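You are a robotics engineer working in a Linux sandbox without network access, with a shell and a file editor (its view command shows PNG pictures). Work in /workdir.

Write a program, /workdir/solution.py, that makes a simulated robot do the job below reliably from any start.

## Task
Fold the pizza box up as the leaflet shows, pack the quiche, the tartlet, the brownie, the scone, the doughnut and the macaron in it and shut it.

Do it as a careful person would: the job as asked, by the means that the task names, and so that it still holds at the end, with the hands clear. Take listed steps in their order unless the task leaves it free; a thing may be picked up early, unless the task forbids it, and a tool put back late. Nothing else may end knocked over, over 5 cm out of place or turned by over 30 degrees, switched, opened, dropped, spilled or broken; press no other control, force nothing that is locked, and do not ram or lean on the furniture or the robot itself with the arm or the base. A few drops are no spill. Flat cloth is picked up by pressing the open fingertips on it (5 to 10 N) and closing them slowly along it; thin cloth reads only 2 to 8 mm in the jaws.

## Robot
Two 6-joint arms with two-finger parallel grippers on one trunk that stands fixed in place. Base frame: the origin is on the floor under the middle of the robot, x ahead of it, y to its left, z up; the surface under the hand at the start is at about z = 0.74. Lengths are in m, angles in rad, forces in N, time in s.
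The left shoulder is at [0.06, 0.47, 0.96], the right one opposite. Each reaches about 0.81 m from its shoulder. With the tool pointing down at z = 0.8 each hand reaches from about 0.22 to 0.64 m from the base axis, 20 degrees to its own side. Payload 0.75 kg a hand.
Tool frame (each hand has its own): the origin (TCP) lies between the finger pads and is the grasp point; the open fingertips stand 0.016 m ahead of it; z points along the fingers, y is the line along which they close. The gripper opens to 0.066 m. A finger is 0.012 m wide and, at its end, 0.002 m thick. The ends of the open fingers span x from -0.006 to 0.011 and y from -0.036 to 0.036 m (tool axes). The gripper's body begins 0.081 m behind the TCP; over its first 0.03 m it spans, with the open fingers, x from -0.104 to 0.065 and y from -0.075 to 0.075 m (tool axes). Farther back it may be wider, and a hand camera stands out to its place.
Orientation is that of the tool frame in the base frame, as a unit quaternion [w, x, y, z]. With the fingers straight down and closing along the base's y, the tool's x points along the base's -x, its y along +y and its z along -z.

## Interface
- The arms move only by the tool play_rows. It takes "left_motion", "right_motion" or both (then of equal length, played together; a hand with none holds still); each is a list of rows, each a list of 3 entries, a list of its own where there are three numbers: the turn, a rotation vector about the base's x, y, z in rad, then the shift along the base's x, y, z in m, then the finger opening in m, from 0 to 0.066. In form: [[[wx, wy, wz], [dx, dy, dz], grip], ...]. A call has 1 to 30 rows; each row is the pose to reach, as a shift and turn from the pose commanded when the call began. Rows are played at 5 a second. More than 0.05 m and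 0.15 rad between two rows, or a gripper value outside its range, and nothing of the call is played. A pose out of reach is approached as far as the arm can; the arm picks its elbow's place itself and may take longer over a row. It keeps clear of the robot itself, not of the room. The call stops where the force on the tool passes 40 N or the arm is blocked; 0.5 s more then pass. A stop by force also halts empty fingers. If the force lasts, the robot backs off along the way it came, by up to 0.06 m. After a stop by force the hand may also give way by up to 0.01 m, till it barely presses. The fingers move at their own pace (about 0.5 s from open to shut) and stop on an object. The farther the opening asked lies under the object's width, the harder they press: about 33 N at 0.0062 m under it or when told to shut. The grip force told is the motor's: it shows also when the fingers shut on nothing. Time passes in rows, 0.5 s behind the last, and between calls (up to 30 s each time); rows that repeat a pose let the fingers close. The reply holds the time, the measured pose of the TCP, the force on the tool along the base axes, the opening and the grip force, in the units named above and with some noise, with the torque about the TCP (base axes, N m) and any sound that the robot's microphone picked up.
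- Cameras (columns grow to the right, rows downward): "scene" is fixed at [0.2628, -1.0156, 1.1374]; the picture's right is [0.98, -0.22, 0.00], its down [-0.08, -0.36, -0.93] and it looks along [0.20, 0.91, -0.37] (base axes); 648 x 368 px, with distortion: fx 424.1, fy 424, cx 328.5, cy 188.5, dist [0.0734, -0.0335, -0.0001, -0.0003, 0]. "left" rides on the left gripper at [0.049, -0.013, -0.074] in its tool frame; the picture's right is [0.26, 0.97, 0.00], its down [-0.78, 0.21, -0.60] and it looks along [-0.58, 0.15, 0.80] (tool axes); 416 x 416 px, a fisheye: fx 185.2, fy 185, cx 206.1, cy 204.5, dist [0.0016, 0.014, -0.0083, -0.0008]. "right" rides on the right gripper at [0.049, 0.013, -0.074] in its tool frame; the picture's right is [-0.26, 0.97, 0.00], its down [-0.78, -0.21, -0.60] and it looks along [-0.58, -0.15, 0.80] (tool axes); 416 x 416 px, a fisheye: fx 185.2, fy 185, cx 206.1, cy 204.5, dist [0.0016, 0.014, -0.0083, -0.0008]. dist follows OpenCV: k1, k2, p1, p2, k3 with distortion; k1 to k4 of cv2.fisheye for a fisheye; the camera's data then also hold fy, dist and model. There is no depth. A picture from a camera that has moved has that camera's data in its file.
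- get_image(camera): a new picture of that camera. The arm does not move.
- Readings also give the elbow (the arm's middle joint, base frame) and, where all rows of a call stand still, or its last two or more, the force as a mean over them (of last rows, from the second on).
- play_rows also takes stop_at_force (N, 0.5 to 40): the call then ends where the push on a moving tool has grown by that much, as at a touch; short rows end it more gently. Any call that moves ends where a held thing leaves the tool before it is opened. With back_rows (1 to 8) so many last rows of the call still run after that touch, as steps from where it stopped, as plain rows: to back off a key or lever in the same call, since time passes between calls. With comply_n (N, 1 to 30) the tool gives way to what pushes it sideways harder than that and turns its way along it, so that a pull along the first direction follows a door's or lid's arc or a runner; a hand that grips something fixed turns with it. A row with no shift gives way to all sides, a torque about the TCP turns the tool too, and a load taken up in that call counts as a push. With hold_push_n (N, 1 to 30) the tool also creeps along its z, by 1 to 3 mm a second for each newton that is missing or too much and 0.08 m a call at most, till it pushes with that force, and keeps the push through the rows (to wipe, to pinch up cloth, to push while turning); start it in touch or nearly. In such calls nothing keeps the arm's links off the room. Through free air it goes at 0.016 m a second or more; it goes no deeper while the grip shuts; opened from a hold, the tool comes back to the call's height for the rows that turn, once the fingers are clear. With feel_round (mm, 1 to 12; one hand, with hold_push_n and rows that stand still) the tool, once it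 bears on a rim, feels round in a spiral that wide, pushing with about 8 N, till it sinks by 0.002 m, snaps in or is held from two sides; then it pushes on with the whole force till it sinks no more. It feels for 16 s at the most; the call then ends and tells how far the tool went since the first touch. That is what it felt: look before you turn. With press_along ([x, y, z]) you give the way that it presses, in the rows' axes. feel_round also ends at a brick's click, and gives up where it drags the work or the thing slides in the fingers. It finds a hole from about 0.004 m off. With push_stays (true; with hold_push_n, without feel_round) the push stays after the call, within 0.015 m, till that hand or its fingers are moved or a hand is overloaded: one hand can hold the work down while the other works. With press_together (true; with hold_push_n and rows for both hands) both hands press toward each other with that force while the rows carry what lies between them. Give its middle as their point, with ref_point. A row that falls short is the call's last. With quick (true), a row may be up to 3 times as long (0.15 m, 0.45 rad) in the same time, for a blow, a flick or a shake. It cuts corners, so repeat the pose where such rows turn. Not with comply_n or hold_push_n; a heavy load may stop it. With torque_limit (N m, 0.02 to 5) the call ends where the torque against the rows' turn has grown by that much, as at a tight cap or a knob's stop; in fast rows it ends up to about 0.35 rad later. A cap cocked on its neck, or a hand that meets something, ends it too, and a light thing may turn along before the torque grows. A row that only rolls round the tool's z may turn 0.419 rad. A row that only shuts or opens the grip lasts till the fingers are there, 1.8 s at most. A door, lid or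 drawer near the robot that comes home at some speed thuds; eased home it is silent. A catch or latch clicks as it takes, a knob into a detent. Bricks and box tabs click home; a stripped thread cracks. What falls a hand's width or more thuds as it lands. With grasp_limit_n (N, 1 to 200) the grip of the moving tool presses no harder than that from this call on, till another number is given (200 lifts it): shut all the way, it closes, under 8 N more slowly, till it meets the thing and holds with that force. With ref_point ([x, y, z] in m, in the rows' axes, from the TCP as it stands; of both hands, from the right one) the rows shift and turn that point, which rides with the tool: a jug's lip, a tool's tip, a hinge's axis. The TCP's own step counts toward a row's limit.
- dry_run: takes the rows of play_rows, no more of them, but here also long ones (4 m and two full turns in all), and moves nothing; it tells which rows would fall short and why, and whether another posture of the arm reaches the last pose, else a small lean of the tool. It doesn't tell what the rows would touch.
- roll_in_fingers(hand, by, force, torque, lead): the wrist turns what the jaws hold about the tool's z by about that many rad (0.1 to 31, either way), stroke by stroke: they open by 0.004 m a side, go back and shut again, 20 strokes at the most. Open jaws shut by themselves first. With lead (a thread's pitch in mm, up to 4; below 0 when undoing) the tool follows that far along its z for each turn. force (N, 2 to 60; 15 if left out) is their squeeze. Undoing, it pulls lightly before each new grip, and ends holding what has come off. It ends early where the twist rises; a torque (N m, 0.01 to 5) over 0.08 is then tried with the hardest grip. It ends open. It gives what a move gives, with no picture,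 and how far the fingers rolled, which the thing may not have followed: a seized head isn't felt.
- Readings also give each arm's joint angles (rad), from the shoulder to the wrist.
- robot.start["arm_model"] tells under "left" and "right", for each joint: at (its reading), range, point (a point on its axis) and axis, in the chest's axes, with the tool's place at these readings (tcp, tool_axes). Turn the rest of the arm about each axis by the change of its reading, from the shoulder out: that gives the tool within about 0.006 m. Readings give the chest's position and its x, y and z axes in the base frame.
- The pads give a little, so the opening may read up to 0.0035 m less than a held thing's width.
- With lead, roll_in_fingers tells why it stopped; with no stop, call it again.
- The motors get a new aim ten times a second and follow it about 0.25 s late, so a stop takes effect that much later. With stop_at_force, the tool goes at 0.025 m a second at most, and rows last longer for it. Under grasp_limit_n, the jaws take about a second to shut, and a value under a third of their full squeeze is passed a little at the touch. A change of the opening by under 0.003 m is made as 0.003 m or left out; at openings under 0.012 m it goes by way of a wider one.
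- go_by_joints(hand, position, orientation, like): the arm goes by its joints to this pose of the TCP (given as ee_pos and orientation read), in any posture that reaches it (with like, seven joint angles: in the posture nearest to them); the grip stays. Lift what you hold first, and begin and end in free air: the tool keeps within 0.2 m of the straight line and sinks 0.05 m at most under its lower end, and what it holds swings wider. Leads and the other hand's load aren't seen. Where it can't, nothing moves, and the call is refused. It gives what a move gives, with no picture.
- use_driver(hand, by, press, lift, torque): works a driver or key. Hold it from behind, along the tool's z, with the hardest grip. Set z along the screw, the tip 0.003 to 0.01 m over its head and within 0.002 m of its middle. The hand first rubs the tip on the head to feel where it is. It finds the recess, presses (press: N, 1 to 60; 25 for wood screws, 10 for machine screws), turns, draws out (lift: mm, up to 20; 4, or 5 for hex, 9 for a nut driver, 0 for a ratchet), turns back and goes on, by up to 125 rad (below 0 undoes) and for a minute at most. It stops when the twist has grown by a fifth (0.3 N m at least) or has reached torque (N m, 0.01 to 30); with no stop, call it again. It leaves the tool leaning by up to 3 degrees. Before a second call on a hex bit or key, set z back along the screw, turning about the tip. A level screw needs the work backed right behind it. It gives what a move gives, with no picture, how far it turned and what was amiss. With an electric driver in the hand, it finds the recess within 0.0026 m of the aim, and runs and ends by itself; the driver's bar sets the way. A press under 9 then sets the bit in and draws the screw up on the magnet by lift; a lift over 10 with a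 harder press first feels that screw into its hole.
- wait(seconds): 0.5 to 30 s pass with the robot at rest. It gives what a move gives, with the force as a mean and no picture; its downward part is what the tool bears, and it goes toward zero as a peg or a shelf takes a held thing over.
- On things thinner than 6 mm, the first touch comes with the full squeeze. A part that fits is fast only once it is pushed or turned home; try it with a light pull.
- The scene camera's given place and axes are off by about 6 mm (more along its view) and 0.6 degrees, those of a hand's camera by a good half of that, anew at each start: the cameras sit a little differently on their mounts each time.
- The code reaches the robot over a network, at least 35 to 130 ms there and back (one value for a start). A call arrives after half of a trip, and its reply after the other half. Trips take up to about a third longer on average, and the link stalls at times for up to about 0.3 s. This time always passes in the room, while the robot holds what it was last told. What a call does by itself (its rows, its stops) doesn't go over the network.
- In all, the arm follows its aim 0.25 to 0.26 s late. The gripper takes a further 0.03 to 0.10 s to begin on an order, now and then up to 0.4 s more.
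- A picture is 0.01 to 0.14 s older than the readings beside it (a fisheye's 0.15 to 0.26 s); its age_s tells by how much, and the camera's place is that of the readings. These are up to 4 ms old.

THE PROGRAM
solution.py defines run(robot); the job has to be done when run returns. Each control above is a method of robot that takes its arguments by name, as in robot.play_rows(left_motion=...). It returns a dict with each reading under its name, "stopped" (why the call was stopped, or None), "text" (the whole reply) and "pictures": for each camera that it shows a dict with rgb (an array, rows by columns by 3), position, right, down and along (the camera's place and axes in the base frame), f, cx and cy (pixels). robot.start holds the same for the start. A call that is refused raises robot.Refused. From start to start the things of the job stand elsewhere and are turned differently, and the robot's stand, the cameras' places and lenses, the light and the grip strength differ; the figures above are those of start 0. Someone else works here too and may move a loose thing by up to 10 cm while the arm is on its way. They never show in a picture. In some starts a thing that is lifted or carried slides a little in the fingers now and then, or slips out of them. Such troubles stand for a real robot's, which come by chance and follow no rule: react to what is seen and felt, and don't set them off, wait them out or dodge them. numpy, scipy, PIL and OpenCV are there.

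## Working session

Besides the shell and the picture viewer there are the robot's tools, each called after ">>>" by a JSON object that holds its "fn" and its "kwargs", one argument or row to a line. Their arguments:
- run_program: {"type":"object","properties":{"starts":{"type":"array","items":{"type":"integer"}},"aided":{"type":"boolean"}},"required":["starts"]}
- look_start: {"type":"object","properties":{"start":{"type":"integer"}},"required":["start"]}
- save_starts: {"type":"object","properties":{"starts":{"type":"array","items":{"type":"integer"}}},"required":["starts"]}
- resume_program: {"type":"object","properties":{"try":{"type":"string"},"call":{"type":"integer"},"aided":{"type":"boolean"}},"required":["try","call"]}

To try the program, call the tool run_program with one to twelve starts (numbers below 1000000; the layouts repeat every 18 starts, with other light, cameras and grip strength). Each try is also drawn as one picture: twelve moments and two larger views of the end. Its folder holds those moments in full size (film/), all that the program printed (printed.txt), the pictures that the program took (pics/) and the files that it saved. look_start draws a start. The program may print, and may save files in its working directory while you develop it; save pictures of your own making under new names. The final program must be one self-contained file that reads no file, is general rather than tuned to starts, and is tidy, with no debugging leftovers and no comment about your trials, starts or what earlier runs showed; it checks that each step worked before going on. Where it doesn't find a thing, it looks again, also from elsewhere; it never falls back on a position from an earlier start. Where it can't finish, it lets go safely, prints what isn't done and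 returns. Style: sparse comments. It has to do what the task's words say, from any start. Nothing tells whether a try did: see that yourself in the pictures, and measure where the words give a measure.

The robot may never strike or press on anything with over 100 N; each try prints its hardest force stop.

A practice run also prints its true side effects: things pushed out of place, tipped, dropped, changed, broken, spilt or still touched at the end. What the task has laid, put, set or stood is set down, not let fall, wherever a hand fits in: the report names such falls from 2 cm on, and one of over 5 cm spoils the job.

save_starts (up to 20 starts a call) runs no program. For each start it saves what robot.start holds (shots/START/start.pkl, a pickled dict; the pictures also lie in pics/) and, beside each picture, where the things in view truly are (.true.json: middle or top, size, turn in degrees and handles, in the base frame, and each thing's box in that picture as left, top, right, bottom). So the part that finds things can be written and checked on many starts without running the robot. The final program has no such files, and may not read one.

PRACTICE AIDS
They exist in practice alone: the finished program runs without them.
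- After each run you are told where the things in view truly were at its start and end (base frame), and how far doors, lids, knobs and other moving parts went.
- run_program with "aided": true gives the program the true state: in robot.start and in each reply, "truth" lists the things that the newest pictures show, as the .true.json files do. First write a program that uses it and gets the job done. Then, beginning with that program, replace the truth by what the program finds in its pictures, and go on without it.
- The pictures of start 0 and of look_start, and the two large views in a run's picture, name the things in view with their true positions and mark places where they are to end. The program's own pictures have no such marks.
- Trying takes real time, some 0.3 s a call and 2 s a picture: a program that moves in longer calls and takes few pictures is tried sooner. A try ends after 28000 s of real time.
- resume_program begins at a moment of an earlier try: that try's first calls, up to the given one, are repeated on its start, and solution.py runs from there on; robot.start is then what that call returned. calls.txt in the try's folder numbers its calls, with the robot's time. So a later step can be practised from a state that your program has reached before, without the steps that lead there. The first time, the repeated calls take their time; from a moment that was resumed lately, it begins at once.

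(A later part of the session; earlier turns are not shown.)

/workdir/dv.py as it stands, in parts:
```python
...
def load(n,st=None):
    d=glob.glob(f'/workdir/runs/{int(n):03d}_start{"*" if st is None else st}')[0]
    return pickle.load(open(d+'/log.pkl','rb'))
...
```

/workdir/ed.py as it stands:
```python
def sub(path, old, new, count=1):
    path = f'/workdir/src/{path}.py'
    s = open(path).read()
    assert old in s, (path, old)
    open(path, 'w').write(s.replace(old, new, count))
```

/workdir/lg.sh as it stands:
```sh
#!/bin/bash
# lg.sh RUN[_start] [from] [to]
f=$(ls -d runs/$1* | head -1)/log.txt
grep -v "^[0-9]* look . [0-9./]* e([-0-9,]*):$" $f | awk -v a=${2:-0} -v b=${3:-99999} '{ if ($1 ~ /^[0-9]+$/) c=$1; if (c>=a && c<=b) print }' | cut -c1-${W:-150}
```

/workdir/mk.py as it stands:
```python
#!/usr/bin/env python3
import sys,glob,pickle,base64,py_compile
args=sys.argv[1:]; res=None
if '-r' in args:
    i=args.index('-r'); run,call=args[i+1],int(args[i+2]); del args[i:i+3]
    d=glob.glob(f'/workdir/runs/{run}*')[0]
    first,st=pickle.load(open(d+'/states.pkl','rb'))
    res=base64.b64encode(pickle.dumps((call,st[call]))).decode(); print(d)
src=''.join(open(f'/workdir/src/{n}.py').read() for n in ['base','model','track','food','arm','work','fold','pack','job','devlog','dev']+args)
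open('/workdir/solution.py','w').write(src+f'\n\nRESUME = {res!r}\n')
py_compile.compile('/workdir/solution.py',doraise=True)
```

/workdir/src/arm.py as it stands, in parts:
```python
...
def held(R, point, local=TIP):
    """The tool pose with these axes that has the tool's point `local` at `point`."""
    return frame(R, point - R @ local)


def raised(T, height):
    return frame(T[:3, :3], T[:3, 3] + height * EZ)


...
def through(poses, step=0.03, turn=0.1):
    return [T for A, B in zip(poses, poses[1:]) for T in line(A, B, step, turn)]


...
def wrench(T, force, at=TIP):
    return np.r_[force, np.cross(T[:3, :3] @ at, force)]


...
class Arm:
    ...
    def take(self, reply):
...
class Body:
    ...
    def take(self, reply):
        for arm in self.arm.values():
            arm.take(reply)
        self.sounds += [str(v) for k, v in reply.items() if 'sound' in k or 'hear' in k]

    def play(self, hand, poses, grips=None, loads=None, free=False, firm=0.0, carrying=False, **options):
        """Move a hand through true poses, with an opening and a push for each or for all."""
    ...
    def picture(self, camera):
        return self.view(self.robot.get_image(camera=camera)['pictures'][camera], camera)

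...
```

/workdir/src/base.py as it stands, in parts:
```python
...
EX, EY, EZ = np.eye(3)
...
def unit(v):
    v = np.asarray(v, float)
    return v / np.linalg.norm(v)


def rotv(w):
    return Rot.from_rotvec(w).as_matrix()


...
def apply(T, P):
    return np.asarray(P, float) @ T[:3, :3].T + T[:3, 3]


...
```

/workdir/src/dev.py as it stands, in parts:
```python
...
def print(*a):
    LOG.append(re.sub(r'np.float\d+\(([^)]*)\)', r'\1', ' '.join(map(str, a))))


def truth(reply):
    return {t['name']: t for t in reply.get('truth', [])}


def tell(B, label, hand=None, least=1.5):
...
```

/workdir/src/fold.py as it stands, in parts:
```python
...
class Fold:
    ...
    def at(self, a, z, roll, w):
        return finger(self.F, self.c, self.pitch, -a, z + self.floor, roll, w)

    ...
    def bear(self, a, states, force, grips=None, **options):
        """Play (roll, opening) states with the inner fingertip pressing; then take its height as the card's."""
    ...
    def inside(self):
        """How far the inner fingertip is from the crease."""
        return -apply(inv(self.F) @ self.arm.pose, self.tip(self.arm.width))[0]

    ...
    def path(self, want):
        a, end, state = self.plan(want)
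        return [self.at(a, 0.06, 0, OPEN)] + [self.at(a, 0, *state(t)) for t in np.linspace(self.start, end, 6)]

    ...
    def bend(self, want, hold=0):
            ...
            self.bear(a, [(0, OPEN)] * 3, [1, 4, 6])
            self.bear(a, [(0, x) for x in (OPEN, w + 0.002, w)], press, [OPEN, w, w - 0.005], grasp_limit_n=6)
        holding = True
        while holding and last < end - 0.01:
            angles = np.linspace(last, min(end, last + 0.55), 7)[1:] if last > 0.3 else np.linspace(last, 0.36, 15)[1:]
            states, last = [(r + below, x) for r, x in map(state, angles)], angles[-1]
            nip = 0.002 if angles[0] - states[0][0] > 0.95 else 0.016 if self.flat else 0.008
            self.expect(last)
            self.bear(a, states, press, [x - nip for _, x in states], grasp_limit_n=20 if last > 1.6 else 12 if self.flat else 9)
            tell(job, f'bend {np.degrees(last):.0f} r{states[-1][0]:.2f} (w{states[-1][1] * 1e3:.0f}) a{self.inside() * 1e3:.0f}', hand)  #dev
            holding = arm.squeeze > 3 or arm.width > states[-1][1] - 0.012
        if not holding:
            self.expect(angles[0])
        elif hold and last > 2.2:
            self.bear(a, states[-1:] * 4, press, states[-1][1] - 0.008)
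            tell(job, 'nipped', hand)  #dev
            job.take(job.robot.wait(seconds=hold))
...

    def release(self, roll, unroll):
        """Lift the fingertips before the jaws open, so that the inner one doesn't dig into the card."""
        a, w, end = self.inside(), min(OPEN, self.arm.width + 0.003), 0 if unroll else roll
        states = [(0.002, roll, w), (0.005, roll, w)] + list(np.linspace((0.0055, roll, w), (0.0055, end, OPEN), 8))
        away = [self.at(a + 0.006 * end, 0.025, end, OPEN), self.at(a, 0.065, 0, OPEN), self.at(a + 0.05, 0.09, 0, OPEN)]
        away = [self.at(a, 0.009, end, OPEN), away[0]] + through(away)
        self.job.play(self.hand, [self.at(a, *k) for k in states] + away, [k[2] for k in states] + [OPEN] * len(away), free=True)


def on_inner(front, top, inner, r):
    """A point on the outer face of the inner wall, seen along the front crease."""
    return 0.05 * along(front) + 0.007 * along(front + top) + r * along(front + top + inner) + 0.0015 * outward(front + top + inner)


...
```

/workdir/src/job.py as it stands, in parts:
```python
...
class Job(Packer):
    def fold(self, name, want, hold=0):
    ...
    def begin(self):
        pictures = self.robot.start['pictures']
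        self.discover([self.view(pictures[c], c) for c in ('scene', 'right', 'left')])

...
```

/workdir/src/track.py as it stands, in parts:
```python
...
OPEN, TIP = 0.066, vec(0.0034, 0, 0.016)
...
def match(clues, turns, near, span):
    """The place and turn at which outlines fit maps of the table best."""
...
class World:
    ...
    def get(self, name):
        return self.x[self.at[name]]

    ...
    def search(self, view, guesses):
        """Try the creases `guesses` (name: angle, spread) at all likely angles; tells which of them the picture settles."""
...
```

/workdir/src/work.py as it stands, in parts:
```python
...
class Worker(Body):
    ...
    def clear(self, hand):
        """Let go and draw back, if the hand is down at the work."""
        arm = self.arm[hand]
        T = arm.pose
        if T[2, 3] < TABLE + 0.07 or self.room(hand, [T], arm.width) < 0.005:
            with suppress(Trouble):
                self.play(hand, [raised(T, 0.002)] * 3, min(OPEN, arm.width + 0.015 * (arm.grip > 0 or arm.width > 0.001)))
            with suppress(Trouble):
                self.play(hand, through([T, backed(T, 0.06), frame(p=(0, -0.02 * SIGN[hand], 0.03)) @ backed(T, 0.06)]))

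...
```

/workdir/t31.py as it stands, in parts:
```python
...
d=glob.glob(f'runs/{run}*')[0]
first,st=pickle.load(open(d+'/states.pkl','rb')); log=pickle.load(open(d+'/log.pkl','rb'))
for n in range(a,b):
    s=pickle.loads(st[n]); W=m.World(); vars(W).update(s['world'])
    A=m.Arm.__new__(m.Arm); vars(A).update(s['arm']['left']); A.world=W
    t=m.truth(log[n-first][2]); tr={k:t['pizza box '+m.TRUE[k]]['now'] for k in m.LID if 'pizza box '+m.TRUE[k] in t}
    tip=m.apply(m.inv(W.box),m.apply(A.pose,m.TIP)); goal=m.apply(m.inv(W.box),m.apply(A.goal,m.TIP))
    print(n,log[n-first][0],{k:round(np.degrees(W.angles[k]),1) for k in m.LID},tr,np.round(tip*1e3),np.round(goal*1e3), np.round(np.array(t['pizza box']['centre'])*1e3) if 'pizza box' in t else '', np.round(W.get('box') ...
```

View /workdir/v/a.png

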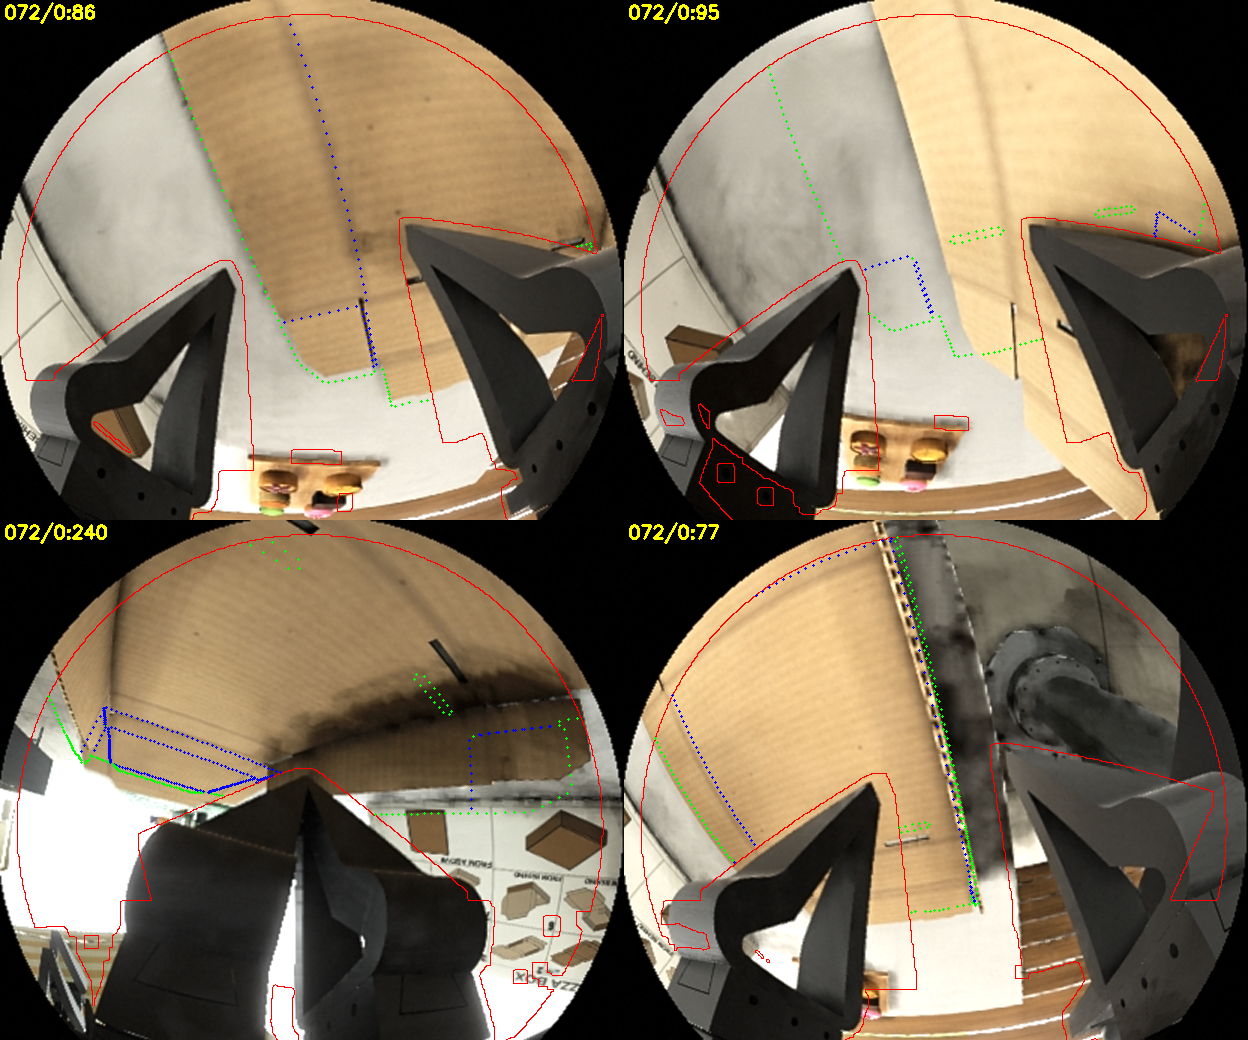

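```bash
cd /workdir; cat > src/x2.py <<'E'


def job(robot):
    B = begin(robot, Job)
    arm = B.arm['right']
    arm.take(robot.start)
    T = arm.pose
    arm.command = arm.command
    for z in (0.002, 0.006, 0.012, 0.03):
        B.play('right', [raised(T, z)] * 3)
        B.picture('right')
        tell(B, f'up {z}', 'right')
        print(truth(robot.log[-1][2])['pizza box']['centre'], truth(robot.log[-1][2])['pizza box']['tilt'])
E
./mk.py x2 -r 072_start0 93
```

```text
/workdir/runs/072_start0
```

>>> {"fn": "resume_program", "kwargs": {
  "try": "072_start0",
  "call": 93,
  "aided": true
}}

```text
start 0: the program ran to its end; ended at 171 s after 8 calls; force stops 0; side effects: none; picture: runs/073_start0/film.png
truly, at the start (base frame, m): pizza box middle [0.435, -0.171, 0.741], turned 179.0 degrees; quiche middle [0.557, 0.168, 0.759], turned -24.0 degrees; pizza box inside top [0.435, -0.173, 0.743], turned 179.0 degrees; tartlet middle [0.632, 0.135, 0.759], turned -24.0 degrees; brownie middle [0.59, 0.243, 0.76], turned -24.0 degrees; scone middle [0.665, 0.21, 0.763], turned -24.0 degrees; doughnut middle [0.622, 0.318, 0.761], turned -24.0 degrees; macaron middle [0.697, 0.286, 0.761], turned -24.0 degrees; pizza box right front ear middle [0.316, -0.042, 0.741], turned to -0.0 degrees (shut 90.0, open 0.0); pizza box right side middle [0.313, -0.169, 0.741], turned to 0.0 degrees (shut 90.0, open 0.0); pizza box front wall middle [0.437, -0.045, 0.741], turned to -0.0 degrees (shut 90.0, open 0.0); pizza box wall top middle [0.438, -0.016, 0.741], turned to -0.0 degrees (shut 90.0, open 0.0); pizza box inner wall middle [0.438, 0.012, 0.741], turned to 0.0 degrees (shut 90.0, open 0.0); pastry board middle [0.627, 0.227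, 0.745], turned -24.0 degrees; pizza box right back ear middle [0.311, -0.295, 0.741], turned to 0.0 degrees (shut 90.0, open 0.0); pizza box left front ear middle [0.559, -0.046, 0.741], turned to -0.0 degrees (shut 90.0, open 0.0)
truly, at the end (base frame, m): pizza box middle [0.403, -0.21, 0.741], turned -177.0 degrees; quiche middle [0.557, 0.168, 0.759], turned -24.0 degrees; pizza box inside top [0.403, -0.211, 0.743], turned -177.0 degrees; tartlet middle [0.632, 0.135, 0.759], turned -24.0 degrees; brownie middle [0.59, 0.243, 0.76], turned -24.0 degrees; scone middle [0.665, 0.21, 0.763], turned -24.0 degrees; doughnut middle [0.622, 0.318, 0.761], turned -24.0 degrees; macaron middle [0.697, 0.286, 0.761], turned -24.0 degrees; pizza box left side middle [0.525, -0.204, 0.744], turned to 6.2 degrees (shut 90.0, open 0.0); pizza box left front ear middle [0.518, -0.076, 0.744], turned to 0.3 degrees (shut 90.0, open 0.0); pizza box front wall middle [0.397, -0.083, 0.742], turned to 0.5 degrees (shut 90.0, open 0.0); pizza box wall top middle [0.395, -0.055, 0.742], turned to -0.0 degrees (shut 90.0, open 0.0); pizza box inner wall middle [0.394, -0.027, 0.742], turned to -0.0 degrees (shut 90.0, open 0.0); pizza box left back ear middle [0.531, -0.33, 0.744], turned to 0.2 degrees (shut 90.0, open 0.0); pizza box right side middle [0.304, -0.215, 0.767], turned to 83.6 degrees (shut 90.0, open 0.0); pizza box right front ear middle [0.297, -0.088, 0.766], turned to -1.0 degrees (shut 90.0, open 0.0)
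truly, parts that move: pizza box right front ear turns from 90 (shut) to 0 (open) degrees: -0 at the start, -10 to -0 on the way, -1 at the end; pizza box right side turns from 90 (shut) to 0 (open) degrees: 0 at the start, 0 to 140.7 on the way, 83.6 at the end; pizza box front wall turns from 90 (shut) to 0 (open) degrees: -0 at the start, -0 to 0.5 on the way, 0.5 at the end; pizza box wall top turns from 90 (shut) to 0 (open) degrees: -0 at the start, -0 to -0 on the way, -0 at the end; pizza box inner wall turns from 90 (shut) to 0 (open) degrees: 0 at the start, 0 to 0 on the way, -0 at the end; pizza box right back ear turns from 90 (shut) to 0 (open) degrees: 0 at the start, -10.2 to 0.1 on the way, -1.1 at the end; pizza box left front ear turns from 90 (shut) to 0 (open) degrees: -0 at the start, -0 to 0.3 on the way, 0.3 at the end; pizza box back wall turns from 90 (shut) to 0 (open) degrees: -0 at the start, -0 to 0.2 on the way, 0 at the end
101 calls, cpu 0
[0.406, -0.209, 0.741] 0
[0.406, -0.209, 0.741] 0
[0.403, -0.21, 0.741] 0
[0.403, -0.21, 0.741] 0
```

```bash
cd /workdir; cat runs/073*/log.txt; python3 - <<'E'
import pickle,numpy as np
L=pickle.load(open('/workdir/runs/072_start0/log.pkl','rb'))
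for n in (92,93,94):
    print(n,[round(r[2]*1e3,1) for r in L[n][1]['right_motion']],[round(r[1][2]*1e3,1) for r in L[n][1]['right_motion']], L[n][2]['right_grip_width'])
E
```

```text
95 up 0.002: s+=6 s-=84 box(406,-209,741,2,t0) r(6,-1,9) w65 g0 F(2,-0,5)
[0.406, -0.209, 0.741] 0
97 up 0.006: r(6,0,9) w64 g0 F(2,-0,8)
[0.406, -0.209, 0.741] 0
99 up 0.012: box(403,-210,741,3,t0) r(2,-2,-1) w66 g0 F(3,2,-1)
[0.403, -0.21, 0.741] 0
101 up 0.03: r(-1,-1,-3) w66 g0 F(2,2,-2)
[0.403, -0.21, 0.741] 0
92 [40.0, 40.0, 40.0, 39.9, 39.9, 39.8, 39.8, 39.7, 39.6, 39.6, 39.5, 39.4, 39.4, 39.3] [-0.0, 0.7, 1.3, 2.0, 2.7, 3.4, 4.1, 4.8, 5.5, 6.1, 6.7, 7.3, 7.9, 8.4] 0.0605
93 [39.0, 38.6, 38.2, 37.8, 37.3, 36.9] [1.7, 3.0, 3.8, 4.0, 3.6, -11.4] 0.0377
94 [40.7, 40.7, 40.7, 40.7, 44.3, 47.9, 51.5, 55.2, 58.8, 62.4, 66.0, 66.0, 66.0, 66.0, 66.0, 66.0, 66.0, 66.0, 66.0, 66.0, 66.0, 66.0, 66.0] [26.0, 52.0, 54.1, 54.6, 66.2, 67.7, 69.1, 69.4, 70.9, 72.3, 73.7, 67.7, 83.8, 98.6, 85.6, 88.8, 91.4, 93.7, 95.7, 97.5, 99.7, 118.0, 129.5] 0.0656
```

```bash
cd /workdir; python3 - <<'E'
import pickle
L=pickle.load(open('/workdir/runs/072_start0/log.pkl','rb'))
rows=L[94][1]['right_motion']
open('src/x2.py','w').write(f'''

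def job(robot):
    B = begin(robot, Job)
    rows = {rows[:4]!r}
    w, d, g = rows[-1]
    rows += [[w, [d[0], d[1], d[2] + z], g] for z in (0.005, 0.01, 0.02, 0.03, 0.04, 0.04)]
    B.take(robot.play_rows(right_motion=rows))
    B.take(robot.get_image(camera='right'))
    tell(B, 'up', 'right')
    print(truth(robot.log[-1][2])['pizza box']['centre'], truth(robot.log[-1][2])['pizza box']['tilt'])
''')
E
./mk.py x2 -r 072_start0 93
```

```text
/workdir/runs/072_start0
```

>>> {"fn": "resume_program", "kwargs": {
  "try": "072_start0",
  "call": 93,
  "aided": true
}}

```text
start 0: the program ran to its end; ended at 168 s after 2 calls; force stops 0; side effects: tartbox is still touched; picture: runs/074_start0/film.png
truly, at the start (base frame, m): pizza box middle [0.435, -0.171, 0.741], turned 179.0 degrees; quiche middle [0.557, 0.168, 0.759], turned -24.0 degrees; pizza box inside top [0.435, -0.173, 0.743], turned 179.0 degrees; tartlet middle [0.632, 0.135, 0.759], turned -24.0 degrees; brownie middle [0.59, 0.243, 0.76], turned -24.0 degrees; scone middle [0.665, 0.21, 0.763], turned -24.0 degrees; doughnut middle [0.622, 0.318, 0.761], turned -24.0 degrees; macaron middle [0.697, 0.286, 0.761], turned -24.0 degrees; pizza box right front ear middle [0.316, -0.042, 0.741], turned to -0.0 degrees (shut 90.0, open 0.0); pizza box right side middle [0.313, -0.169, 0.741], turned to 0.0 degrees (shut 90.0, open 0.0); pizza box front wall middle [0.437, -0.045, 0.741], turned to -0.0 degrees (shut 90.0, open 0.0); pizza box wall top middle [0.438, -0.016, 0.741], turned to -0.0 degrees (shut 90.0, open 0.0); pizza box inner wall middle [0.438, 0.012, 0.741], turned to 0.0 degrees (shut 90.0, open 0.0); pastry board middle [0.627, 0.227, 0.745], turned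 -24.0 degrees; pizza box right back ear middle [0.311, -0.295, 0.741], turned to 0.0 degrees (shut 90.0, open 0.0); pizza box left front ear middle [0.559, -0.046, 0.741], turned to -0.0 degrees (shut 90.0, open 0.0)
truly, at the end (base frame, m): pizza box middle [0.407, -0.207, 0.791], turned -178.0 degrees; quiche middle [0.557, 0.168, 0.759], turned -24.0 degrees; pizza box inside top [0.407, -0.208, 0.793], turned -178.0 degrees; tartlet middle [0.632, 0.135, 0.759], turned -24.0 degrees; brownie middle [0.59, 0.243, 0.76], turned -24.0 degrees; scone middle [0.665, 0.21, 0.763], turned -24.0 degrees; doughnut middle [0.622, 0.318, 0.761], turned -24.0 degrees; macaron middle [0.697, 0.286, 0.761], turned -24.0 degrees; pizza box left front ear middle [0.523, -0.075, 0.782], turned to 0.3 degrees (shut 90.0, open 0.0); pizza box left side middle [0.528, -0.202, 0.78], turned to 6.2 degrees (shut 90.0, open 0.0); pizza box front wall middle [0.402, -0.08, 0.793], turned to 0.3 degrees (shut 90.0, open 0.0); pizza box wall top middle [0.401, -0.052, 0.794], turned to -0.0 degrees (shut 90.0, open 0.0); pizza box inner wall middle [0.4, -0.024, 0.794], turned to -0.0 degrees (shut 90.0, open 0.0); pizza box right front ear middle [0.306, -0.083, 0.829], turned to -1.0 degrees (shut 90.0, open 0.0); pizza box right side middle [0.311, -0.211, 0.828], turned to 83.7 degrees (shut 90.0, open 0.0); pizza box left back ear middle [0.532, -0.328, 0.778], turned to 0.2 degrees (shut 90.0, open 0.0)
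truly, parts that move: pizza box right front ear turns from 90 (shut) to 0 (open) degrees: -0 at the start, -1 to -0 on the way, -1 at the end; pizza box right side turns from 90 (shut) to 0 (open) degrees: 0 at the start, 0 to 83.7 on the way, 83.7 at the end; pizza box front wall turns from 90 (shut) to 0 (open) degrees: -0 at the start, -0 to 0.3 on the way, 0.3 at the end; pizza box wall top turns from 90 (shut) to 0 (open) degrees: -0 at the start, -0 to -0 on the way, -0 at the end; pizza box inner wall turns from 90 (shut) to 0 (open) degrees: 0 at the start, 0 to 0 on the way, -0 at the end; pizza box right back ear turns from 90 (shut) to 0 (open) degrees: 0 at the start, 0 to 0 on the way, 0 at the end; pizza box left front ear turns from 90 (shut) to 0 (open) degrees: -0 at the start, -0 to 0.3 on the way, 0.3 at the end; pizza box left side turns from 90 (shut) to 0 (open) degrees: 6.2 at the start, 6.2 to 6.2 on the way, 6.2 at the end
95 calls, cpu 0
Traceback (most recent call last):
  File "solution.py", line 2171, in run
    job(robot)
    ~~~^^^^^^^
  File "solution.py", line 2196, in job
    B.take(robot.get_image(camera='right'))
    ~~~~~~^^^^^^^^^^^^^^^^^^^^^^^^^^^^^^^^^
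  File "solution.py", line 943, in take
    arm.take(reply)
    ~~~~~~~~^^^^^^^
  File "solution.py", line 888, in take
    self.read = tool_frame(reply, self.hand)
                ~~~~~~~~~~^^^^^^^^^^^^^^^^^^
  File "solution.py", line 157, in tool_frame
    w, x, y, z = reply[hand + '_orientation']
                 ~~~~~^^^^^^^^^^^^^^^^^^^^^^^
KeyError: 'left_orientation'
```

```bash
cd /workdir; python3 - <<'E'
import glob,re
n=0;hi=0
for f in sorted(glob.glob('runs/*/log.txt')):
    L=open(f).read().split('\n'); last=-99
    for i,l in enumerate(L):
        if re.match(r'\d+ bend',l):
            r=re.search(r' r(\d\.\d+)',l)
            if r and float(r[1])>.6 and not re.match(r'\d+ (bend|nipped)',L[i+1]): hi+=1
        m=re.search(r'box\((-?\d+),(-?\d+),(\d+),(-?\d+),t(\d+)\)',l)
        if m and int(m[3])>748:
            if i-last>25 and any('bend' in k for k in L[max(0,i-3):i]):
                print(f[5:-8]); print('\n'.join('   '+k[:135] for k in L[max(0,i-3):i+1]))
            last=i
print(hi)
E
```

```text
063_start3
   422 bend 38 r0.38 (w58) a16: r(1,-0,-1) w48 g0 F(2,0,19)
   423 bend 70 r0.78 (w51) a16: r(-0,0,-3) w43 g0 F(0,-1,18)
   424 bend 77 r0.87 (w49) a16: r(-1,-0,-3) w42 g0 F(-1,1,20)
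   427 look r 0.06/287 0.16/311 0.19/303 LOST e(-27,9,1) [be-~82 !] [w-~34 lead 11 !]: back=-3 lid=-5 box(440,-141,880,-2,t57)
072_start0
   91 catch -0.045 floor -3.3 (w61) a6: r(5,-5,-0) w62 g4 F(7,3,17)
   92 bend 21 r0.27 (w55) a7: s+=23 r(1,-4,1) w60 g10 F(6,2,19)
   93 bend 52 r0.77 (w53) a6: s+=6 r(-4,0,-2) w38 g0 F(-2,0,24)
   95 look r 0.07/112 0.06/89 0.46/96 LOST e(4,-9,-3) [s+~6 lead 3] [s-~91 !]: box(397,-202,898,4,t60)
68
```

```bash
cd /workdir; python3 - <<'E'
s=open('mk.py').read()
s=s.replace("    res=base64","""    log=pickle.load(open(d+'/log.pkl','rb'))
    if log[call-first][0]=='play_rows' and call-1 in st:
        a,b=pickle.loads(st[call]),pickle.loads(st[call-1])
        for h in a['arm']:
            for k in ('way','wanted','goal','load','grip','extra'): a['arm'][h][k]=b['arm'][h][k]
        st[call]=pickle.dumps(a)
    res=base64""")
open('mk.py','w').write(s)
import glob,re
rows=[]
for f in sorted(glob.glob('runs/06[2-9]*/log.txt')+glob.glob('runs/07*/log.txt')):
    L=open(f).read().split('\n'); cur={}; name=None
    for l in L:
        m=re.match(r'\d+ == (\S+):',l)
        if m: name={'side-':'s-','side+':'s+','wing-':'w-','wing+':'w+','flap':'flap'}.get(m[1])
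        for k,v in re.findall(r' (s[-+]|w[-+]|flap)=(-?\d+)',l): cur[k]=int(v)
        m=re.match(r'\d+ bend (\d+) r(\S+) \(w(\d+)\) a(-?\d+):.* w(\d+) g(\d+)',l)
        if m and name: rows.append((f[5:8],name,int(m[1]),cur.get(name,0),float(m[2]),int(m[3])-int(m[5]),int(m[6]),int(m[4])))
import collections
H=collections.Counter((r[5],r[6]>3) for r in rows if r[2]-r[3]<14); S=collections.Counter((r[5],r[6]>3) for r in rows if r[2]-r[3]>=14)
print('hold',sorted(H.items())); print('slip',sorted(S.items()))
print([r for r in rows if r[2]-r[3]>=14 and r[5]<6])
E
cat > src/x2.py <<'E'


def job(robot):
    B = begin(robot, Job)
    arm = B.arm['right']
    T, w = arm.pose, arm.width
    c = 1 if (T[:3, 1] @ EZ) > 0 else -1
    tip = TIP - c * w / 2 * EY
    p, ax = apply(T, tip), unit(T[:3, 1] * (1, 1, 0))
    poses = [held(rotv(ax * a) @ T[:3, :3], p + 0.005 * abs(np.sin(a)) * EZ, tip) for a in (0, 0, .1, .2, .3, .2, .1, 0, -.1, -.2, -.3, -.2, -.1, 0)]
    B.play('right', poses, w, [wrench(X, -8 * EZ, tip) for X in poses])
    tell(B, 'wiggled', 'right')
    B.play('right', [raised(T, z) for z in (0.003, 0.01, 0.02, 0.03, 0.04, 0.04)])
    B.picture('right')
    tell(B, 'up', 'right')
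    print(truth(robot.log[-1][2])['pizza box']['centre'], truth(robot.log[-1][2])['pizza box']['tilt'])
E
./mk.py x2 -r 072_start0 93
```

```text
hold [((-5, True), 1), ((-4, False), 1), ((-3, True), 1), ((-2, True), 6), ((-1, True), 5), ((0, True), 10), ((1, False), 5), ((1, True), 1), ((2, False), 6), ((2, True), 6), ((3, False), 5), ((3, True), 5), ((4, False), 1), ((4, True), 9), ((5, False), 3), ((5, True), 6), ((6, True), 1), ((7, False), 1), ((7, True), 6), ((8, False), 9), ((8, True), 2), ((9, False), 5), ((9, True), 2), ((10, False), 1), ((10, True), 3), ((11, True), 6), ((12, True), 2), ((13, True), 1), ((14, True), 4), ((15, False), 1), ((15, True), 2), ((16, True), 1)]
slip [((-5, True), 1), ((-2, True), 1), ((-1, False), 1), ((-1, True), 1), ((0, False), 1), ((0, True), 3), ((1, False), 6), ((1, True), 1), ((2, False), 4), ((3, False), 2), ((6, False), 2), ((7, False), 2), ((8, False), 7), ((8, True), 1), ((9, False), 8), ((10, False), 4), ((10, True), 1), ((14, False), 4), ((15, False), 4), ((16, False), 4), ((17, False), 1), ((18, False), 3)]
[('065', 'w-', 155, 140, 0.87, 2, 0, 20), ('065', 'w-', 157, 140, 0.87, 1, 1, 22), ('065', 'w-', 111, 89, 0.02, 1, 2, 43), ('065', 'w+', 159, 142, 0.87, -1, 0, 27), ('065', 'w+', 111, 93, 0.02, -1, 9, 48), ('065', 'w+', 143, 111, 0.33, 1, 3, 46), ('065', 'w+', 174, 138, 0.6, 1, 4, 41), ('065', 'w+', 178, 128, 0.6, 0, 7, 45), ('065', 'w+', 110, 85, 0.02, 0, 0, 44), ('065', 'w+', 142, 122, 0.33, 2, 1, 44), ('065', 'w+', 173, 145, 0.6, 0, 13, 41), ('065', 'w+', 178, 123, 0.6, 3, 0, 47), ('065', 'w+', 111, 86, 0.02, 1, 0, 43), ('065', 'w+', 143, 127, 0.33, 1, 1, 44), ('065', 'w+', 175, 161, 0.6, -2, 19, 43), ('065', 'w+', 178, 161, 0.6, -5, 18, 48), ('072', 's+', 133, 116, 0.33, 2, 2, 40), ('072', 's-', 90, 74, 0.2, 0, 4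, 36), ('072', 's-', 121, 97, 0.32, 3, 0, 35), ('072', 's-', 143, 118, 0.57, 2, 1, 36), ('072', 'w+', 114, 86, 0.01, 1, 1, 44)]
/workdir/runs/072_start0
```

>>> {"fn": "resume_program", "kwargs": {
  "try": "072_start0",
  "call": 93,
  "aided": true
}}

```text
start 0: the program ran to its end; ended at 171 s after 3 calls; force stops 0; side effects: none; picture: runs/075_start0/film.png
truly, at the start (base frame, m): pizza box middle [0.435, -0.171, 0.741], turned 179.0 degrees; quiche middle [0.557, 0.168, 0.759], turned -24.0 degrees; pizza box inside top [0.435, -0.173, 0.743], turned 179.0 degrees; tartlet middle [0.632, 0.135, 0.759], turned -24.0 degrees; brownie middle [0.59, 0.243, 0.76], turned -24.0 degrees; scone middle [0.665, 0.21, 0.763], turned -24.0 degrees; doughnut middle [0.622, 0.318, 0.761], turned -24.0 degrees; macaron middle [0.697, 0.286, 0.761], turned -24.0 degrees; pizza box right front ear middle [0.316, -0.042, 0.741], turned to -0.0 degrees (shut 90.0, open 0.0); pizza box right side middle [0.313, -0.169, 0.741], turned to 0.0 degrees (shut 90.0, open 0.0); pizza box front wall middle [0.437, -0.045, 0.741], turned to -0.0 degrees (shut 90.0, open 0.0); pizza box wall top middle [0.438, -0.016, 0.741], turned to -0.0 degrees (shut 90.0, open 0.0); pizza box inner wall middle [0.438, 0.012, 0.741], turned to 0.0 degrees (shut 90.0, open 0.0); pastry board middle [0.627, 0.227, 0.745], turned -24.0 degrees; pizza box right back ear middle [0.311, -0.295, 0.741], turned to 0.0 degrees (shut 90.0, open 0.0); pizza box left front ear middle [0.559, -0.046, 0.741], turned to -0.0 degrees (shut 90.0, open 0.0)
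truly, at the end (base frame, m): pizza box middle [0.413, -0.204, 0.742], turned -178.0 degrees; quiche middle [0.557, 0.168, 0.759], turned -24.0 degrees; pizza box inside top [0.413, -0.206, 0.743], turned -178.0 degrees; tartlet middle [0.632, 0.135, 0.759], turned -24.0 degrees; brownie middle [0.59, 0.243, 0.76], turned -24.0 degrees; scone middle [0.665, 0.21, 0.763], turned -24.0 degrees; doughnut middle [0.622, 0.318, 0.761], turned -24.0 degrees; macaron middle [0.697, 0.286, 0.761], turned -24.0 degrees; pizza box left side middle [0.534, -0.2, 0.744], turned to 6.2 degrees (shut 90.0, open 0.0); pizza box left front ear middle [0.53, -0.073, 0.744], turned to 0.3 degrees (shut 90.0, open 0.0); pizza box front wall middle [0.408, -0.077, 0.742], turned to 0.2 degrees (shut 90.0, open 0.0); pizza box wall top middle [0.407, -0.049, 0.742], turned to -0.0 degrees (shut 90.0, open 0.0); pizza box inner wall middle [0.407, -0.021, 0.742], turned to -0.0 degrees (shut 90.0, open 0.0); pizza box right side middle [0.313, -0.207, 0.767], turned to 83.6 degrees (shut 90.0, open 0.0); pizza box right front ear middle [0.309, -0.08, 0.766], turned to -1.0 degrees (shut 90.0, open 0.0); pizza box left back ear middle [0.538, -0.326, 0.744], turned to 0.2 degrees (shut 90.0, open 0.0)
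truly, parts that move: pizza box right front ear turns from 90 (shut) to 0 (open) degrees: -0 at the start, -1 to -0 on the way, -1 at the end; pizza box right side turns from 90 (shut) to 0 (open) degrees: 0 at the start, 0 to 83.7 on the way, 83.6 at the end; pizza box front wall turns from 90 (shut) to 0 (open) degrees: -0 at the start, -0 to 0.3 on the way, 0.2 at the end; pizza box wall top turns from 90 (shut) to 0 (open) degrees: -0 at the start, -0 to -0 on the way, -0 at the end; pizza box inner wall turns from 90 (shut) to 0 (open) degrees: 0 at the start, 0 to 0 on the way, -0 at the end; pizza box right back ear turns from 90 (shut) to 0 (open) degrees: 0 at the start, 0 to 0 on the way, 0 at the end; pizza box left front ear turns from 90 (shut) to 0 (open) degrees: -0 at the start, -0 to 0.3 on the way, 0.3 at the end; pizza box left side turns from 90 (shut) to 0 (open) degrees: 6.2 at the start, 6.2 to 6.2 on the way, 6.2 at the end
96 calls, cpu 0
[0.413, -0.204, 0.742] 0
```

```bash
cd /workdir; sed -i "/B.play('right', poses, w/d" src/x2.py; sed -i "s/for z in (0.003, 0.01/for z in (0, 0, 0.003, 0.01/" src/x2.py; ./mk.py x2 -r 072_start0 93
```

```text
/workdir/runs/072_start0
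```

>>> {"fn": "resume_program", "kwargs": {
  "try": "072_start0",
  "call": 93,
  "aided": true
}}

```text
start 0: the program ran to its end; ended at 168 s after 2 calls; force stops 0; side effects: none; picture: runs/076_start0/film.png
truly, at the start (base frame, m): pizza box middle [0.435, -0.171, 0.741], turned 179.0 degrees; quiche middle [0.557, 0.168, 0.759], turned -24.0 degrees; pizza box inside top [0.435, -0.173, 0.743], turned 179.0 degrees; tartlet middle [0.632, 0.135, 0.759], turned -24.0 degrees; brownie middle [0.59, 0.243, 0.76], turned -24.0 degrees; scone middle [0.665, 0.21, 0.763], turned -24.0 degrees; doughnut middle [0.622, 0.318, 0.761], turned -24.0 degrees; macaron middle [0.697, 0.286, 0.761], turned -24.0 degrees; pizza box right front ear middle [0.316, -0.042, 0.741], turned to -0.0 degrees (shut 90.0, open 0.0); pizza box right side middle [0.313, -0.169, 0.741], turned to 0.0 degrees (shut 90.0, open 0.0); pizza box front wall middle [0.437, -0.045, 0.741], turned to -0.0 degrees (shut 90.0, open 0.0); pizza box wall top middle [0.438, -0.016, 0.741], turned to -0.0 degrees (shut 90.0, open 0.0); pizza box inner wall middle [0.438, 0.012, 0.741], turned to 0.0 degrees (shut 90.0, open 0.0); pastry board middle [0.627, 0.227, 0.745], turned -24.0 degrees; pizza box right back ear middle [0.311, -0.295, 0.741], turned to 0.0 degrees (shut 90.0, open 0.0); pizza box left front ear middle [0.559, -0.046, 0.741], turned to -0.0 degrees (shut 90.0, open 0.0)
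truly, at the end (base frame, m): pizza box middle [0.408, -0.207, 0.741], turned -178.0 degrees; quiche middle [0.557, 0.168, 0.759], turned -24.0 degrees; pizza box inside top [0.408, -0.209, 0.743], turned -178.0 degrees; tartlet middle [0.632, 0.135, 0.759], turned -24.0 degrees; brownie middle [0.59, 0.243, 0.76], turned -24.0 degrees; scone middle [0.665, 0.21, 0.763], turned -24.0 degrees; doughnut middle [0.622, 0.318, 0.761], turned -24.0 degrees; macaron middle [0.697, 0.286, 0.761], turned -24.0 degrees; pizza box left front ear middle [0.525, -0.075, 0.744], turned to 0.3 degrees (shut 90.0, open 0.0); pizza box left side middle [0.53, -0.202, 0.744], turned to 6.2 degrees (shut 90.0, open 0.0); pizza box front wall middle [0.403, -0.08, 0.742], turned to 0.3 degrees (shut 90.0, open 0.0); pizza box wall top middle [0.402, -0.052, 0.742], turned to -0.0 degrees (shut 90.0, open 0.0); pizza box inner wall middle [0.401, -0.024, 0.742], turned to -0.0 degrees (shut 90.0, open 0.0); pizza box right front ear middle [0.304, -0.084, 0.766], turned to -1.0 degrees (shut 90.0, open 0.0); pizza box right side middle [0.309, -0.211, 0.767], turned to 83.7 degrees (shut 90.0, open 0.0); pizza box left back ear middle [0.534, -0.329, 0.744], turned to 0.2 degrees (shut 90.0, open 0.0)
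truly, parts that move: pizza box right front ear turns from 90 (shut) to 0 (open) degrees: -0 at the start, -1 to -0 on the way, -1 at the end; pizza box right side turns from 90 (shut) to 0 (open) degrees: 0 at the start, 0 to 83.7 on the way, 83.7 at the end; pizza box front wall turns from 90 (shut) to 0 (open) degrees: -0 at the start, -0 to 0.3 on the way, 0.3 at the end; pizza box wall top turns from 90 (shut) to 0 (open) degrees: -0 at the start, -0 to -0 on the way, -0 at the end; pizza box inner wall turns from 90 (shut) to 0 (open) degrees: 0 at the start, 0 to 0 on the way, -0 at the end; pizza box right back ear turns from 90 (shut) to 0 (open) degrees: 0 at the start, 0 to 0 on the way, 0 at the end; pizza box left front ear turns from 90 (shut) to 0 (open) degrees: -0 at the start, -0 to 0.3 on the way, 0.3 at the end; pizza box left side turns from 90 (shut) to 0 (open) degrees: 6.2 at the start, 6.2 to 6.2 on the way, 6.2 at the end
95 calls, cpu 0
[0.408, -0.207, 0.741] 0
```

```bash
cd /workdir; python3 - <<'E'
import sys,re
sys.path.insert(0,'/workdir')
from ed import sub
s=open('src/fold.py').read()
a=s.index('    def release(self'); b=s.index('def on_inner')
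s=s[:a]+'''    def release(self, roll, unroll):
        """Lift the fingertips before the jaws open, so that the inner one doesn't dig into the card."""
        a, w, end = self.inside(), self.arm.width, 0 if unroll else roll
        self.floor = max(self.floor, -0.002)
        self.job.play(self.hand, [self.at(a, z, roll, w) for z in (0.001, 0.003, 0.006)])
        states = np.linspace((0.006, roll, min(OPEN, self.arm.width + 0.003)), (0.006, end, OPEN), 8)
        away = [self.at(a + 0.006 * end, 0.025, end, OPEN), self.at(a, 0.065, 0, OPEN), self.at(a + 0.05, 0.09, 0, OPEN)]
        away = [self.at(a, 0.009, end, OPEN), away[0]] + through(away)
        self.job.play(self.hand, [self.at(a, *k) for k in states] + away, [k[2] for k in states] + [OPEN] * len(away), free=True)


'''+s[b:]
open('src/fold.py','w').write(s)
sub('fold',"""            self.bear(a, states, press, [x - nip for _, x in states], grasp""","""            grips = [min(x - nip, max(arm.grip, arm.width - 0.002)) for _, x in states]
            self.bear(a, states, press, grips, grasp""")
sub('work',"""                self.play(hand, [raised(T, 0.002)] * 3, min(OPEN, arm.width + 0.015 * (arm.grip > 0 or arm.width > 0.001)))
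""","""                wider = arm.width + 0.015 * (arm.grip > 0 or arm.width > 0.001)
                self.play(hand, [raised(T, 0.004)] * 6, [arm.grip] * 3 + [wider] * 3)
""")
E
W=150 ./lg.sh 072_start2 0 330 | grep -v "touch\|chose right" | sed -E 's/ F\([-0-9,]*\)//g'
```

```text
0 == finding the box: box(435,-269,741,-4,t0)
0 == side-:
7 pinned: r(-1,-1,1) w0 g18
9 put at [ 0.415 -0.236 -0.073]: box(423,-248,741,-3,t0) r(-1,1,2) w0 g18
16 catch -0.045 floor -1.4 (w61) a6: r(-4,-2,-1) w59 g6
17 bend 21 r0.27 (w55) a2: box(417,-248,741,-3,t0) r(4,-1,-2) w39 g1
19 look r 0.94/141 e(5,-1,-1) [s-~1 lead 7]:
19 == side-:
25 catch -0.045 floor -1.1 (w61) a4: r(-6,-1,-1) w59 g6
26 bend 21 r0.26 (w53) a3: box(412,-248,741,-3,t0) r(6,-1,-2) w38 g0
28 look r 0.95/161 e(2,-1,-0) [s-~2 lead 10]:
28 == side-:
36 catch -0.045 floor -1.2 (w61) a8: r(-2,-1,-1) w60 g6
37 bend 21 r0.23 (w57) a9: s-=20 r(0,-2,0) w59 g10
38 bend 52 r0.71 (w54) a0: s-=44 r(-5,-2,-2) w46 g6
39 bend 63 r0.87 (w53) a1: s-=53 r(-5,-2,-2) w46 g11
41 look r 0.92/158 e(3,-0,-0) [s-~22 lead 1]: s-=22 box(419,-249,742,-4,t0)
44 look r 0.86/277 e(4,-1,-0) [s-~24 lead 55]:
44 == side-:
51 catch -0.045 floor -0.7 (w61) a7: r(0,0,-1) w50 g4
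52 bend 21 r0.16 (w55) a1: s-=36 r(0,-1,-1) w44 g8
53 bend 52 r0.66 (w53) a0: s-=65 r(-2,-1,-3) w41 g10
54 bend 66 r0.87 (w51) a0: s-=77 r(-3,-2,-4) w41 g11
56 look r 0.91/133 e(4,1,-0) [s-~37 lead 4]: s-=38 box(416,-249,741,-4,t0)
56 == side-:
65 bend 69 r0.36 (w53) a19: s-=74 r(2,-2,-1) w45 g1
66 bend 100 r0.70 (w41) a19: s-=107 r(1,-2,-3) w32 g0
67 bend 132 r0.86 (w21) a16: s-=131 r(-4,-1,-2) w16 g0
68 bend 143 r0.86 (w14) a16: s-=136 fe-=-4 be-=-4 r(-4,-1,-1) w12 g0
69 nipped: s-=142 fe-=-15 be-=-15 r(-5,-2,-2) w10 g15
72 look r 0.90/128 e(6,2,-0) [s-~84 lead 29] [fe-~0 !] [be-~0 !]: s-=85 fe-=-6 be-=-6 box(418,-245,741,-4,t0)
72 == side+:
75 look r 0.68/142 e(3,-0,-0) [fe-~0 !] [be-~0 !]:
79 put at [ 0.405 -0.217  0.   ]: box(400,-217,742,0,t0) r(-1,0,-0) w40 g0
80 look r 0.86/128 e(4,-2,-1) [fe-~0 !] [be-~0 !]:
87 catch -0.045 floor -0.7 (w61) a6: r(3,-2,0) w58 g7
88 bend 21 r0.27 (w55) a5: s+=2 r(-5,-0,-2) w40 g0
90 look r 0.92/106 e(3,-1,-0) [s+~3 lead 4]:
90 == side+:
98 catch -0.045 floor 0.1 (w61) a5: r(4,-3,-0) w57 g5
99 bend 21 r0.24 (w54) a5: s+=20 r(0,-2,-0) w56 g10
100 bend 52 r0.75 (w52) a2: s+=12 box(395,-218,742,-1,t0) r(-3,-2,-4) w35 g0
102 look r 0.93/112 e(5,-3,1) [s+~11 lead 5]:
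102 == side+:
111 catch -0.045 floor -0.9 (w61) a8: r(2,-3,-2) w58 g5
112 bend 21 r0.16 (w57) a8: s+=27 r(0,-3,0) w57 g10
113 bend 52 r0.64 (w54) a4: s+=52 box(389,-219,741,-1,t0) r(0,-5,-1) w45 g11
114 bend 68 r0.87 (w52) a5: s+=65 r(0,-4,-1) w45 g11
116 look r 0.93/103 e(8,-3,0) [s+~35 lead 1]: s+=30
119 look r 0.95/166 e(5,-1,-0) [s+~28 lead 1] [fe-~0 !]:
122 look r 0.71/163 e(7,1,0) [s+~31 lead 1] [be-~0 !]:
122 == side+:
130 bend 61 r0.39 (w55) a18: s+=64 r(-2,-2,-0) w51 g6
131 bend 93 r0.80 (w46) a16: s+=96 box(385,-218,741,-1,t0) r(-1,-2,-2) w36 g0
132 bend 98 r0.87 (w44) a17: s+=100 r(-2,-2,-3) w36 g0
134 look r 0.93/113 e(7,-2,0) [s+~54 lead 2]: s+=53 box(378,-218,742,0,t0)
137 look r 0.95/166 e(4,-1,-0) [s+~46 lead 1 !] [fe-~-0 !]:
  doubts {'side-': (80, 80)}
140 look r 0.74/160 e(3,1,-0) [s+~48 lead -1 !] [be-~0 !]:
140 == side+:
149 bend 81 r0.27 (w49) a28: s+=88 r(-4,-1,-1) w41 g0
150 bend 113 r0.46 (w30) a28: s+=113 r(0,-1,-0) w28 g1
151 bend 143 r0.67 (w19) a26: s+=135 r(2,0,2) w18 g3
  stop right in row 4 (right hand): the held thing left the tool;
153 nipped: s+=114 box(349,-226,741,1,t0) r(-5,-6,-5) w10 g0
156 look r 0.24/106 0.92/99 e(4,-3,0) [s+~71 lead 50]: s+=71 box(345,-222,742,2,t0)
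156 == side+:
  doubts {'side-': (81, 88)}
159 look r 0.42/110 0.42/109 0.57/151 e(3,-0,-0) [fe-~-0 !] [be-~0 !]:
163 put at [ 0.375 -0.21   0.   ]: box(370,-209,742,0,t0) r(-0,0,1) w40 g0
164 look r 0.89/182 e(-4,-2,-0) [s-~90 !] [fe-~-0 !] [be-~0 !]:
171 bend 101 r0.08 (w44) a42: s+=97 r(1,1,-0) w45 g6
172 bend 133 r0.33 (w37) a40: s+=116 box(366,-210,741,0,t0) r(3,0,1) w35 g2
173 bend 143 r0.44 (w31) a41: s+=130 r(3,-1,0) w30 g3
174 nipped: s+=135 fe+=-2 be+=-2 box(360,-212,741,1,t0) r(2,-0,-1) w25 g3
177 look r 0.23/110 0.87/114 e(4,-0,-0) [s+~78 lead 47]: s+=80 box(340,-213,741,3,t0)
177 == back ear-:
180 look r 0.81/168 e(4,-0,-0) [fe-~-0 !] [be-~0 !]:
184 put at [ 0.39 -0.21  0.  ]: box(386,-207,742,0,t0) r(1,2,3) w40 g0
185 look r 0.88/185 e(-1,-1,-0) [fe-~-0 !] [be-~0 !]:
  chose left [0.   0.07] 0.8 cost 1.21 strain 0.71
190 look l 0.85/138 e(0,-2,0) [fe-~-0 !] [be-~0 !]:
194 pinned: l(4,1,4) w0 g17
197 look r 0.78/70 e(6,0,0) [fe-~-0 !] [be-~-0 !]:
199 ear 44: s-=92 be-=48 r(2,-1,0) w44 g0
200 ear 108: be-=116 box(389,-205,741,1,t0) r(1,0,1) w49 g0
201 ear 172: s-=85 be-=172 r(3,-3,1) w9 g3
204 look r 0.84/194 e(4,-1,1) [fe-~-0 !] [be-~93 lead 4]: be-=90
204 == back ear+:
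  chose left [0.   0.07] 0.8 cost 1.23 strain 0.73
211 look l 0.88/119 e(4,-1,0) [fe-~-0 !]:
213 pinned: l(2,0,0) w0 g17
217 look r 0.70/69 e(5,-1,0) [fe-~-0 !]:
219 ear 44: be+=33 r(3,-10,-0) w44 g0
220 ear 108: s+=87 be+=111 r(2,-3,2) w49 g0
221 ear 172: be+=172 r(1,-7,0) w9 g3
224 look r 0.81/158 e(3,0,-0) [fe-~-0 !] [be+~90 lead 4]: s+=80 be+=90
224 == front ear+:
  chose left [-0.05  0.19] 0.3 cost 0.00 strain 0.00
  doubts {'side-': (84, 84)}
231 look l 0.59/150 0.59/149 0.59/150 e(5,1,-0) [fe-~-0 !]:
233 pinned: l(1,-0,3) w0 g18
236 look r 0.92/102 e(6,2,-0) [fe-~-0 !]:
239 ear 44: s+=92 fe+=50 r(-2,3,-2) w44 g0
240 ear 108: fe+=111 r(-3,5,-0) w49 g0
241 ear 172: s+=89 fe+=172 box(386,-207,742,0,t0) r(-6,6,0) w9 g8
244 look r 0.94/149 e(3,0,0) [fe+~93 lead 0] [fe-~-0 !]: s+=80 fe+=89
  doubts {'side-': (83, 83)}
249 look r 0.84/144 e(4,0,0) [fe+~91 lead -1]:
  doubts {'side-': (82, 82)}
252 look r 0.61/141 e(4,-1,-0) [fe+~99 lead -1 !]:
252 == front ear-:
  chose left [0.05 0.19] 0.4 cost 0.56 strain 0.40
257 look l 0.79/124 e(4,-1,0) [fe+~99 !] [fe-~-0 !]:
259 pinned: l(0,-0,0) w0 g18
262 look r 0.67/121 e(4,2,-0) [fe+~99 !] [fe-~-0 !]:
264 ear 44: s-=89 fe-=37 r(-1,4,1) w44 g1
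265 ear 108: s-=92 fe-=106 r(-3,5,-0) w49 g0
266 ear 172: s-=82 fe-=172 box(389,-210,742,1,t0) r(2,3,0) w10 g3
269 look r 0.70/123 e(4,2,-1) [fe+~99 !] [fe-~90 lead 5]: s-=85 fe-=90
  wall (225, -1.0, 0.0, 0.0) (171, 41.0, 8.0, 7.0)
276 look l 0.93/217 e(5,-1,-1) [fe+~94 !]:
276 == front wall:
281 look r 0.87/89 e(5,0,-0) [fe+~94 !]:
286 catch -0.045 floor 0.1 (w61) a-1: r(-5,4,-3) w55 g5
287 bend 21 r0.29 (w56) a-1: top=11 inner=11 r(-5,2,-0) w54 g8
288 bend 52 r0.83 (w56) a-3: fe-=102 top=7 inner=46 r(-4,2,-0) w47 g7
289 bend 54 r0.87 (w56) a-2: s-=83 fe-=100 top=4 box(389,-215,742,2,t0) r(-6,1,-4) w45 g10
291 look r 0.84/157 e(3,-1,-0) [fe+~95 !] [top~9 lead 2 !] [inner~12 lead 1 !]: s-=82 fe-=90 top=-1 inner=21 box(390,-218,741,0,t0)
  wall (234, 1.0, 8.0, 10.0) (173, 12.0, 42.0, 39.0)
297 look l 0.95/228 e(6,-1,-0) [top~8 lead -1 !] [inner~10 lead -1 !]:
297 == front wall:
  chose left -1 -0.5 -0.02 cost 4.70 strain 1.71
front wall: out of reach
304 look r 0.95/272 e(6,0,-0) [top~9 !]:
  wall (232, 1.0, 6.0, 9.0) (228, -6.0, 23.0, 6.0)
310 look l 0.96/226 e(6,-0,-0) [top~6 !] [inner~9 !]:
310 == front wall:
  chose left -1 -0.5 -0.02 cost 4.68 strain 1.70
front wall: out of reach
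317 look r 0.95/269 e(6,-1,-0) [top~7 !]:
  wall (232, 2.0, 6.0, 9.0) (188, -9.0, 38.0, 26.0)
323 look l 0.96/227 e(6,-1,-0) [top~6 !] [inner~9 !]:
323 == front wall:
  chose left -1 -0.5 -0.02 cost 4.68 strain 1.70
front wall: out of reach
330 look r 0.96/271 e(6,-2,-0) [top~7 !]:
  wall (232, 2.0, 6.0, 8.0) (229, -6.0, 22.0, 5.0)
```

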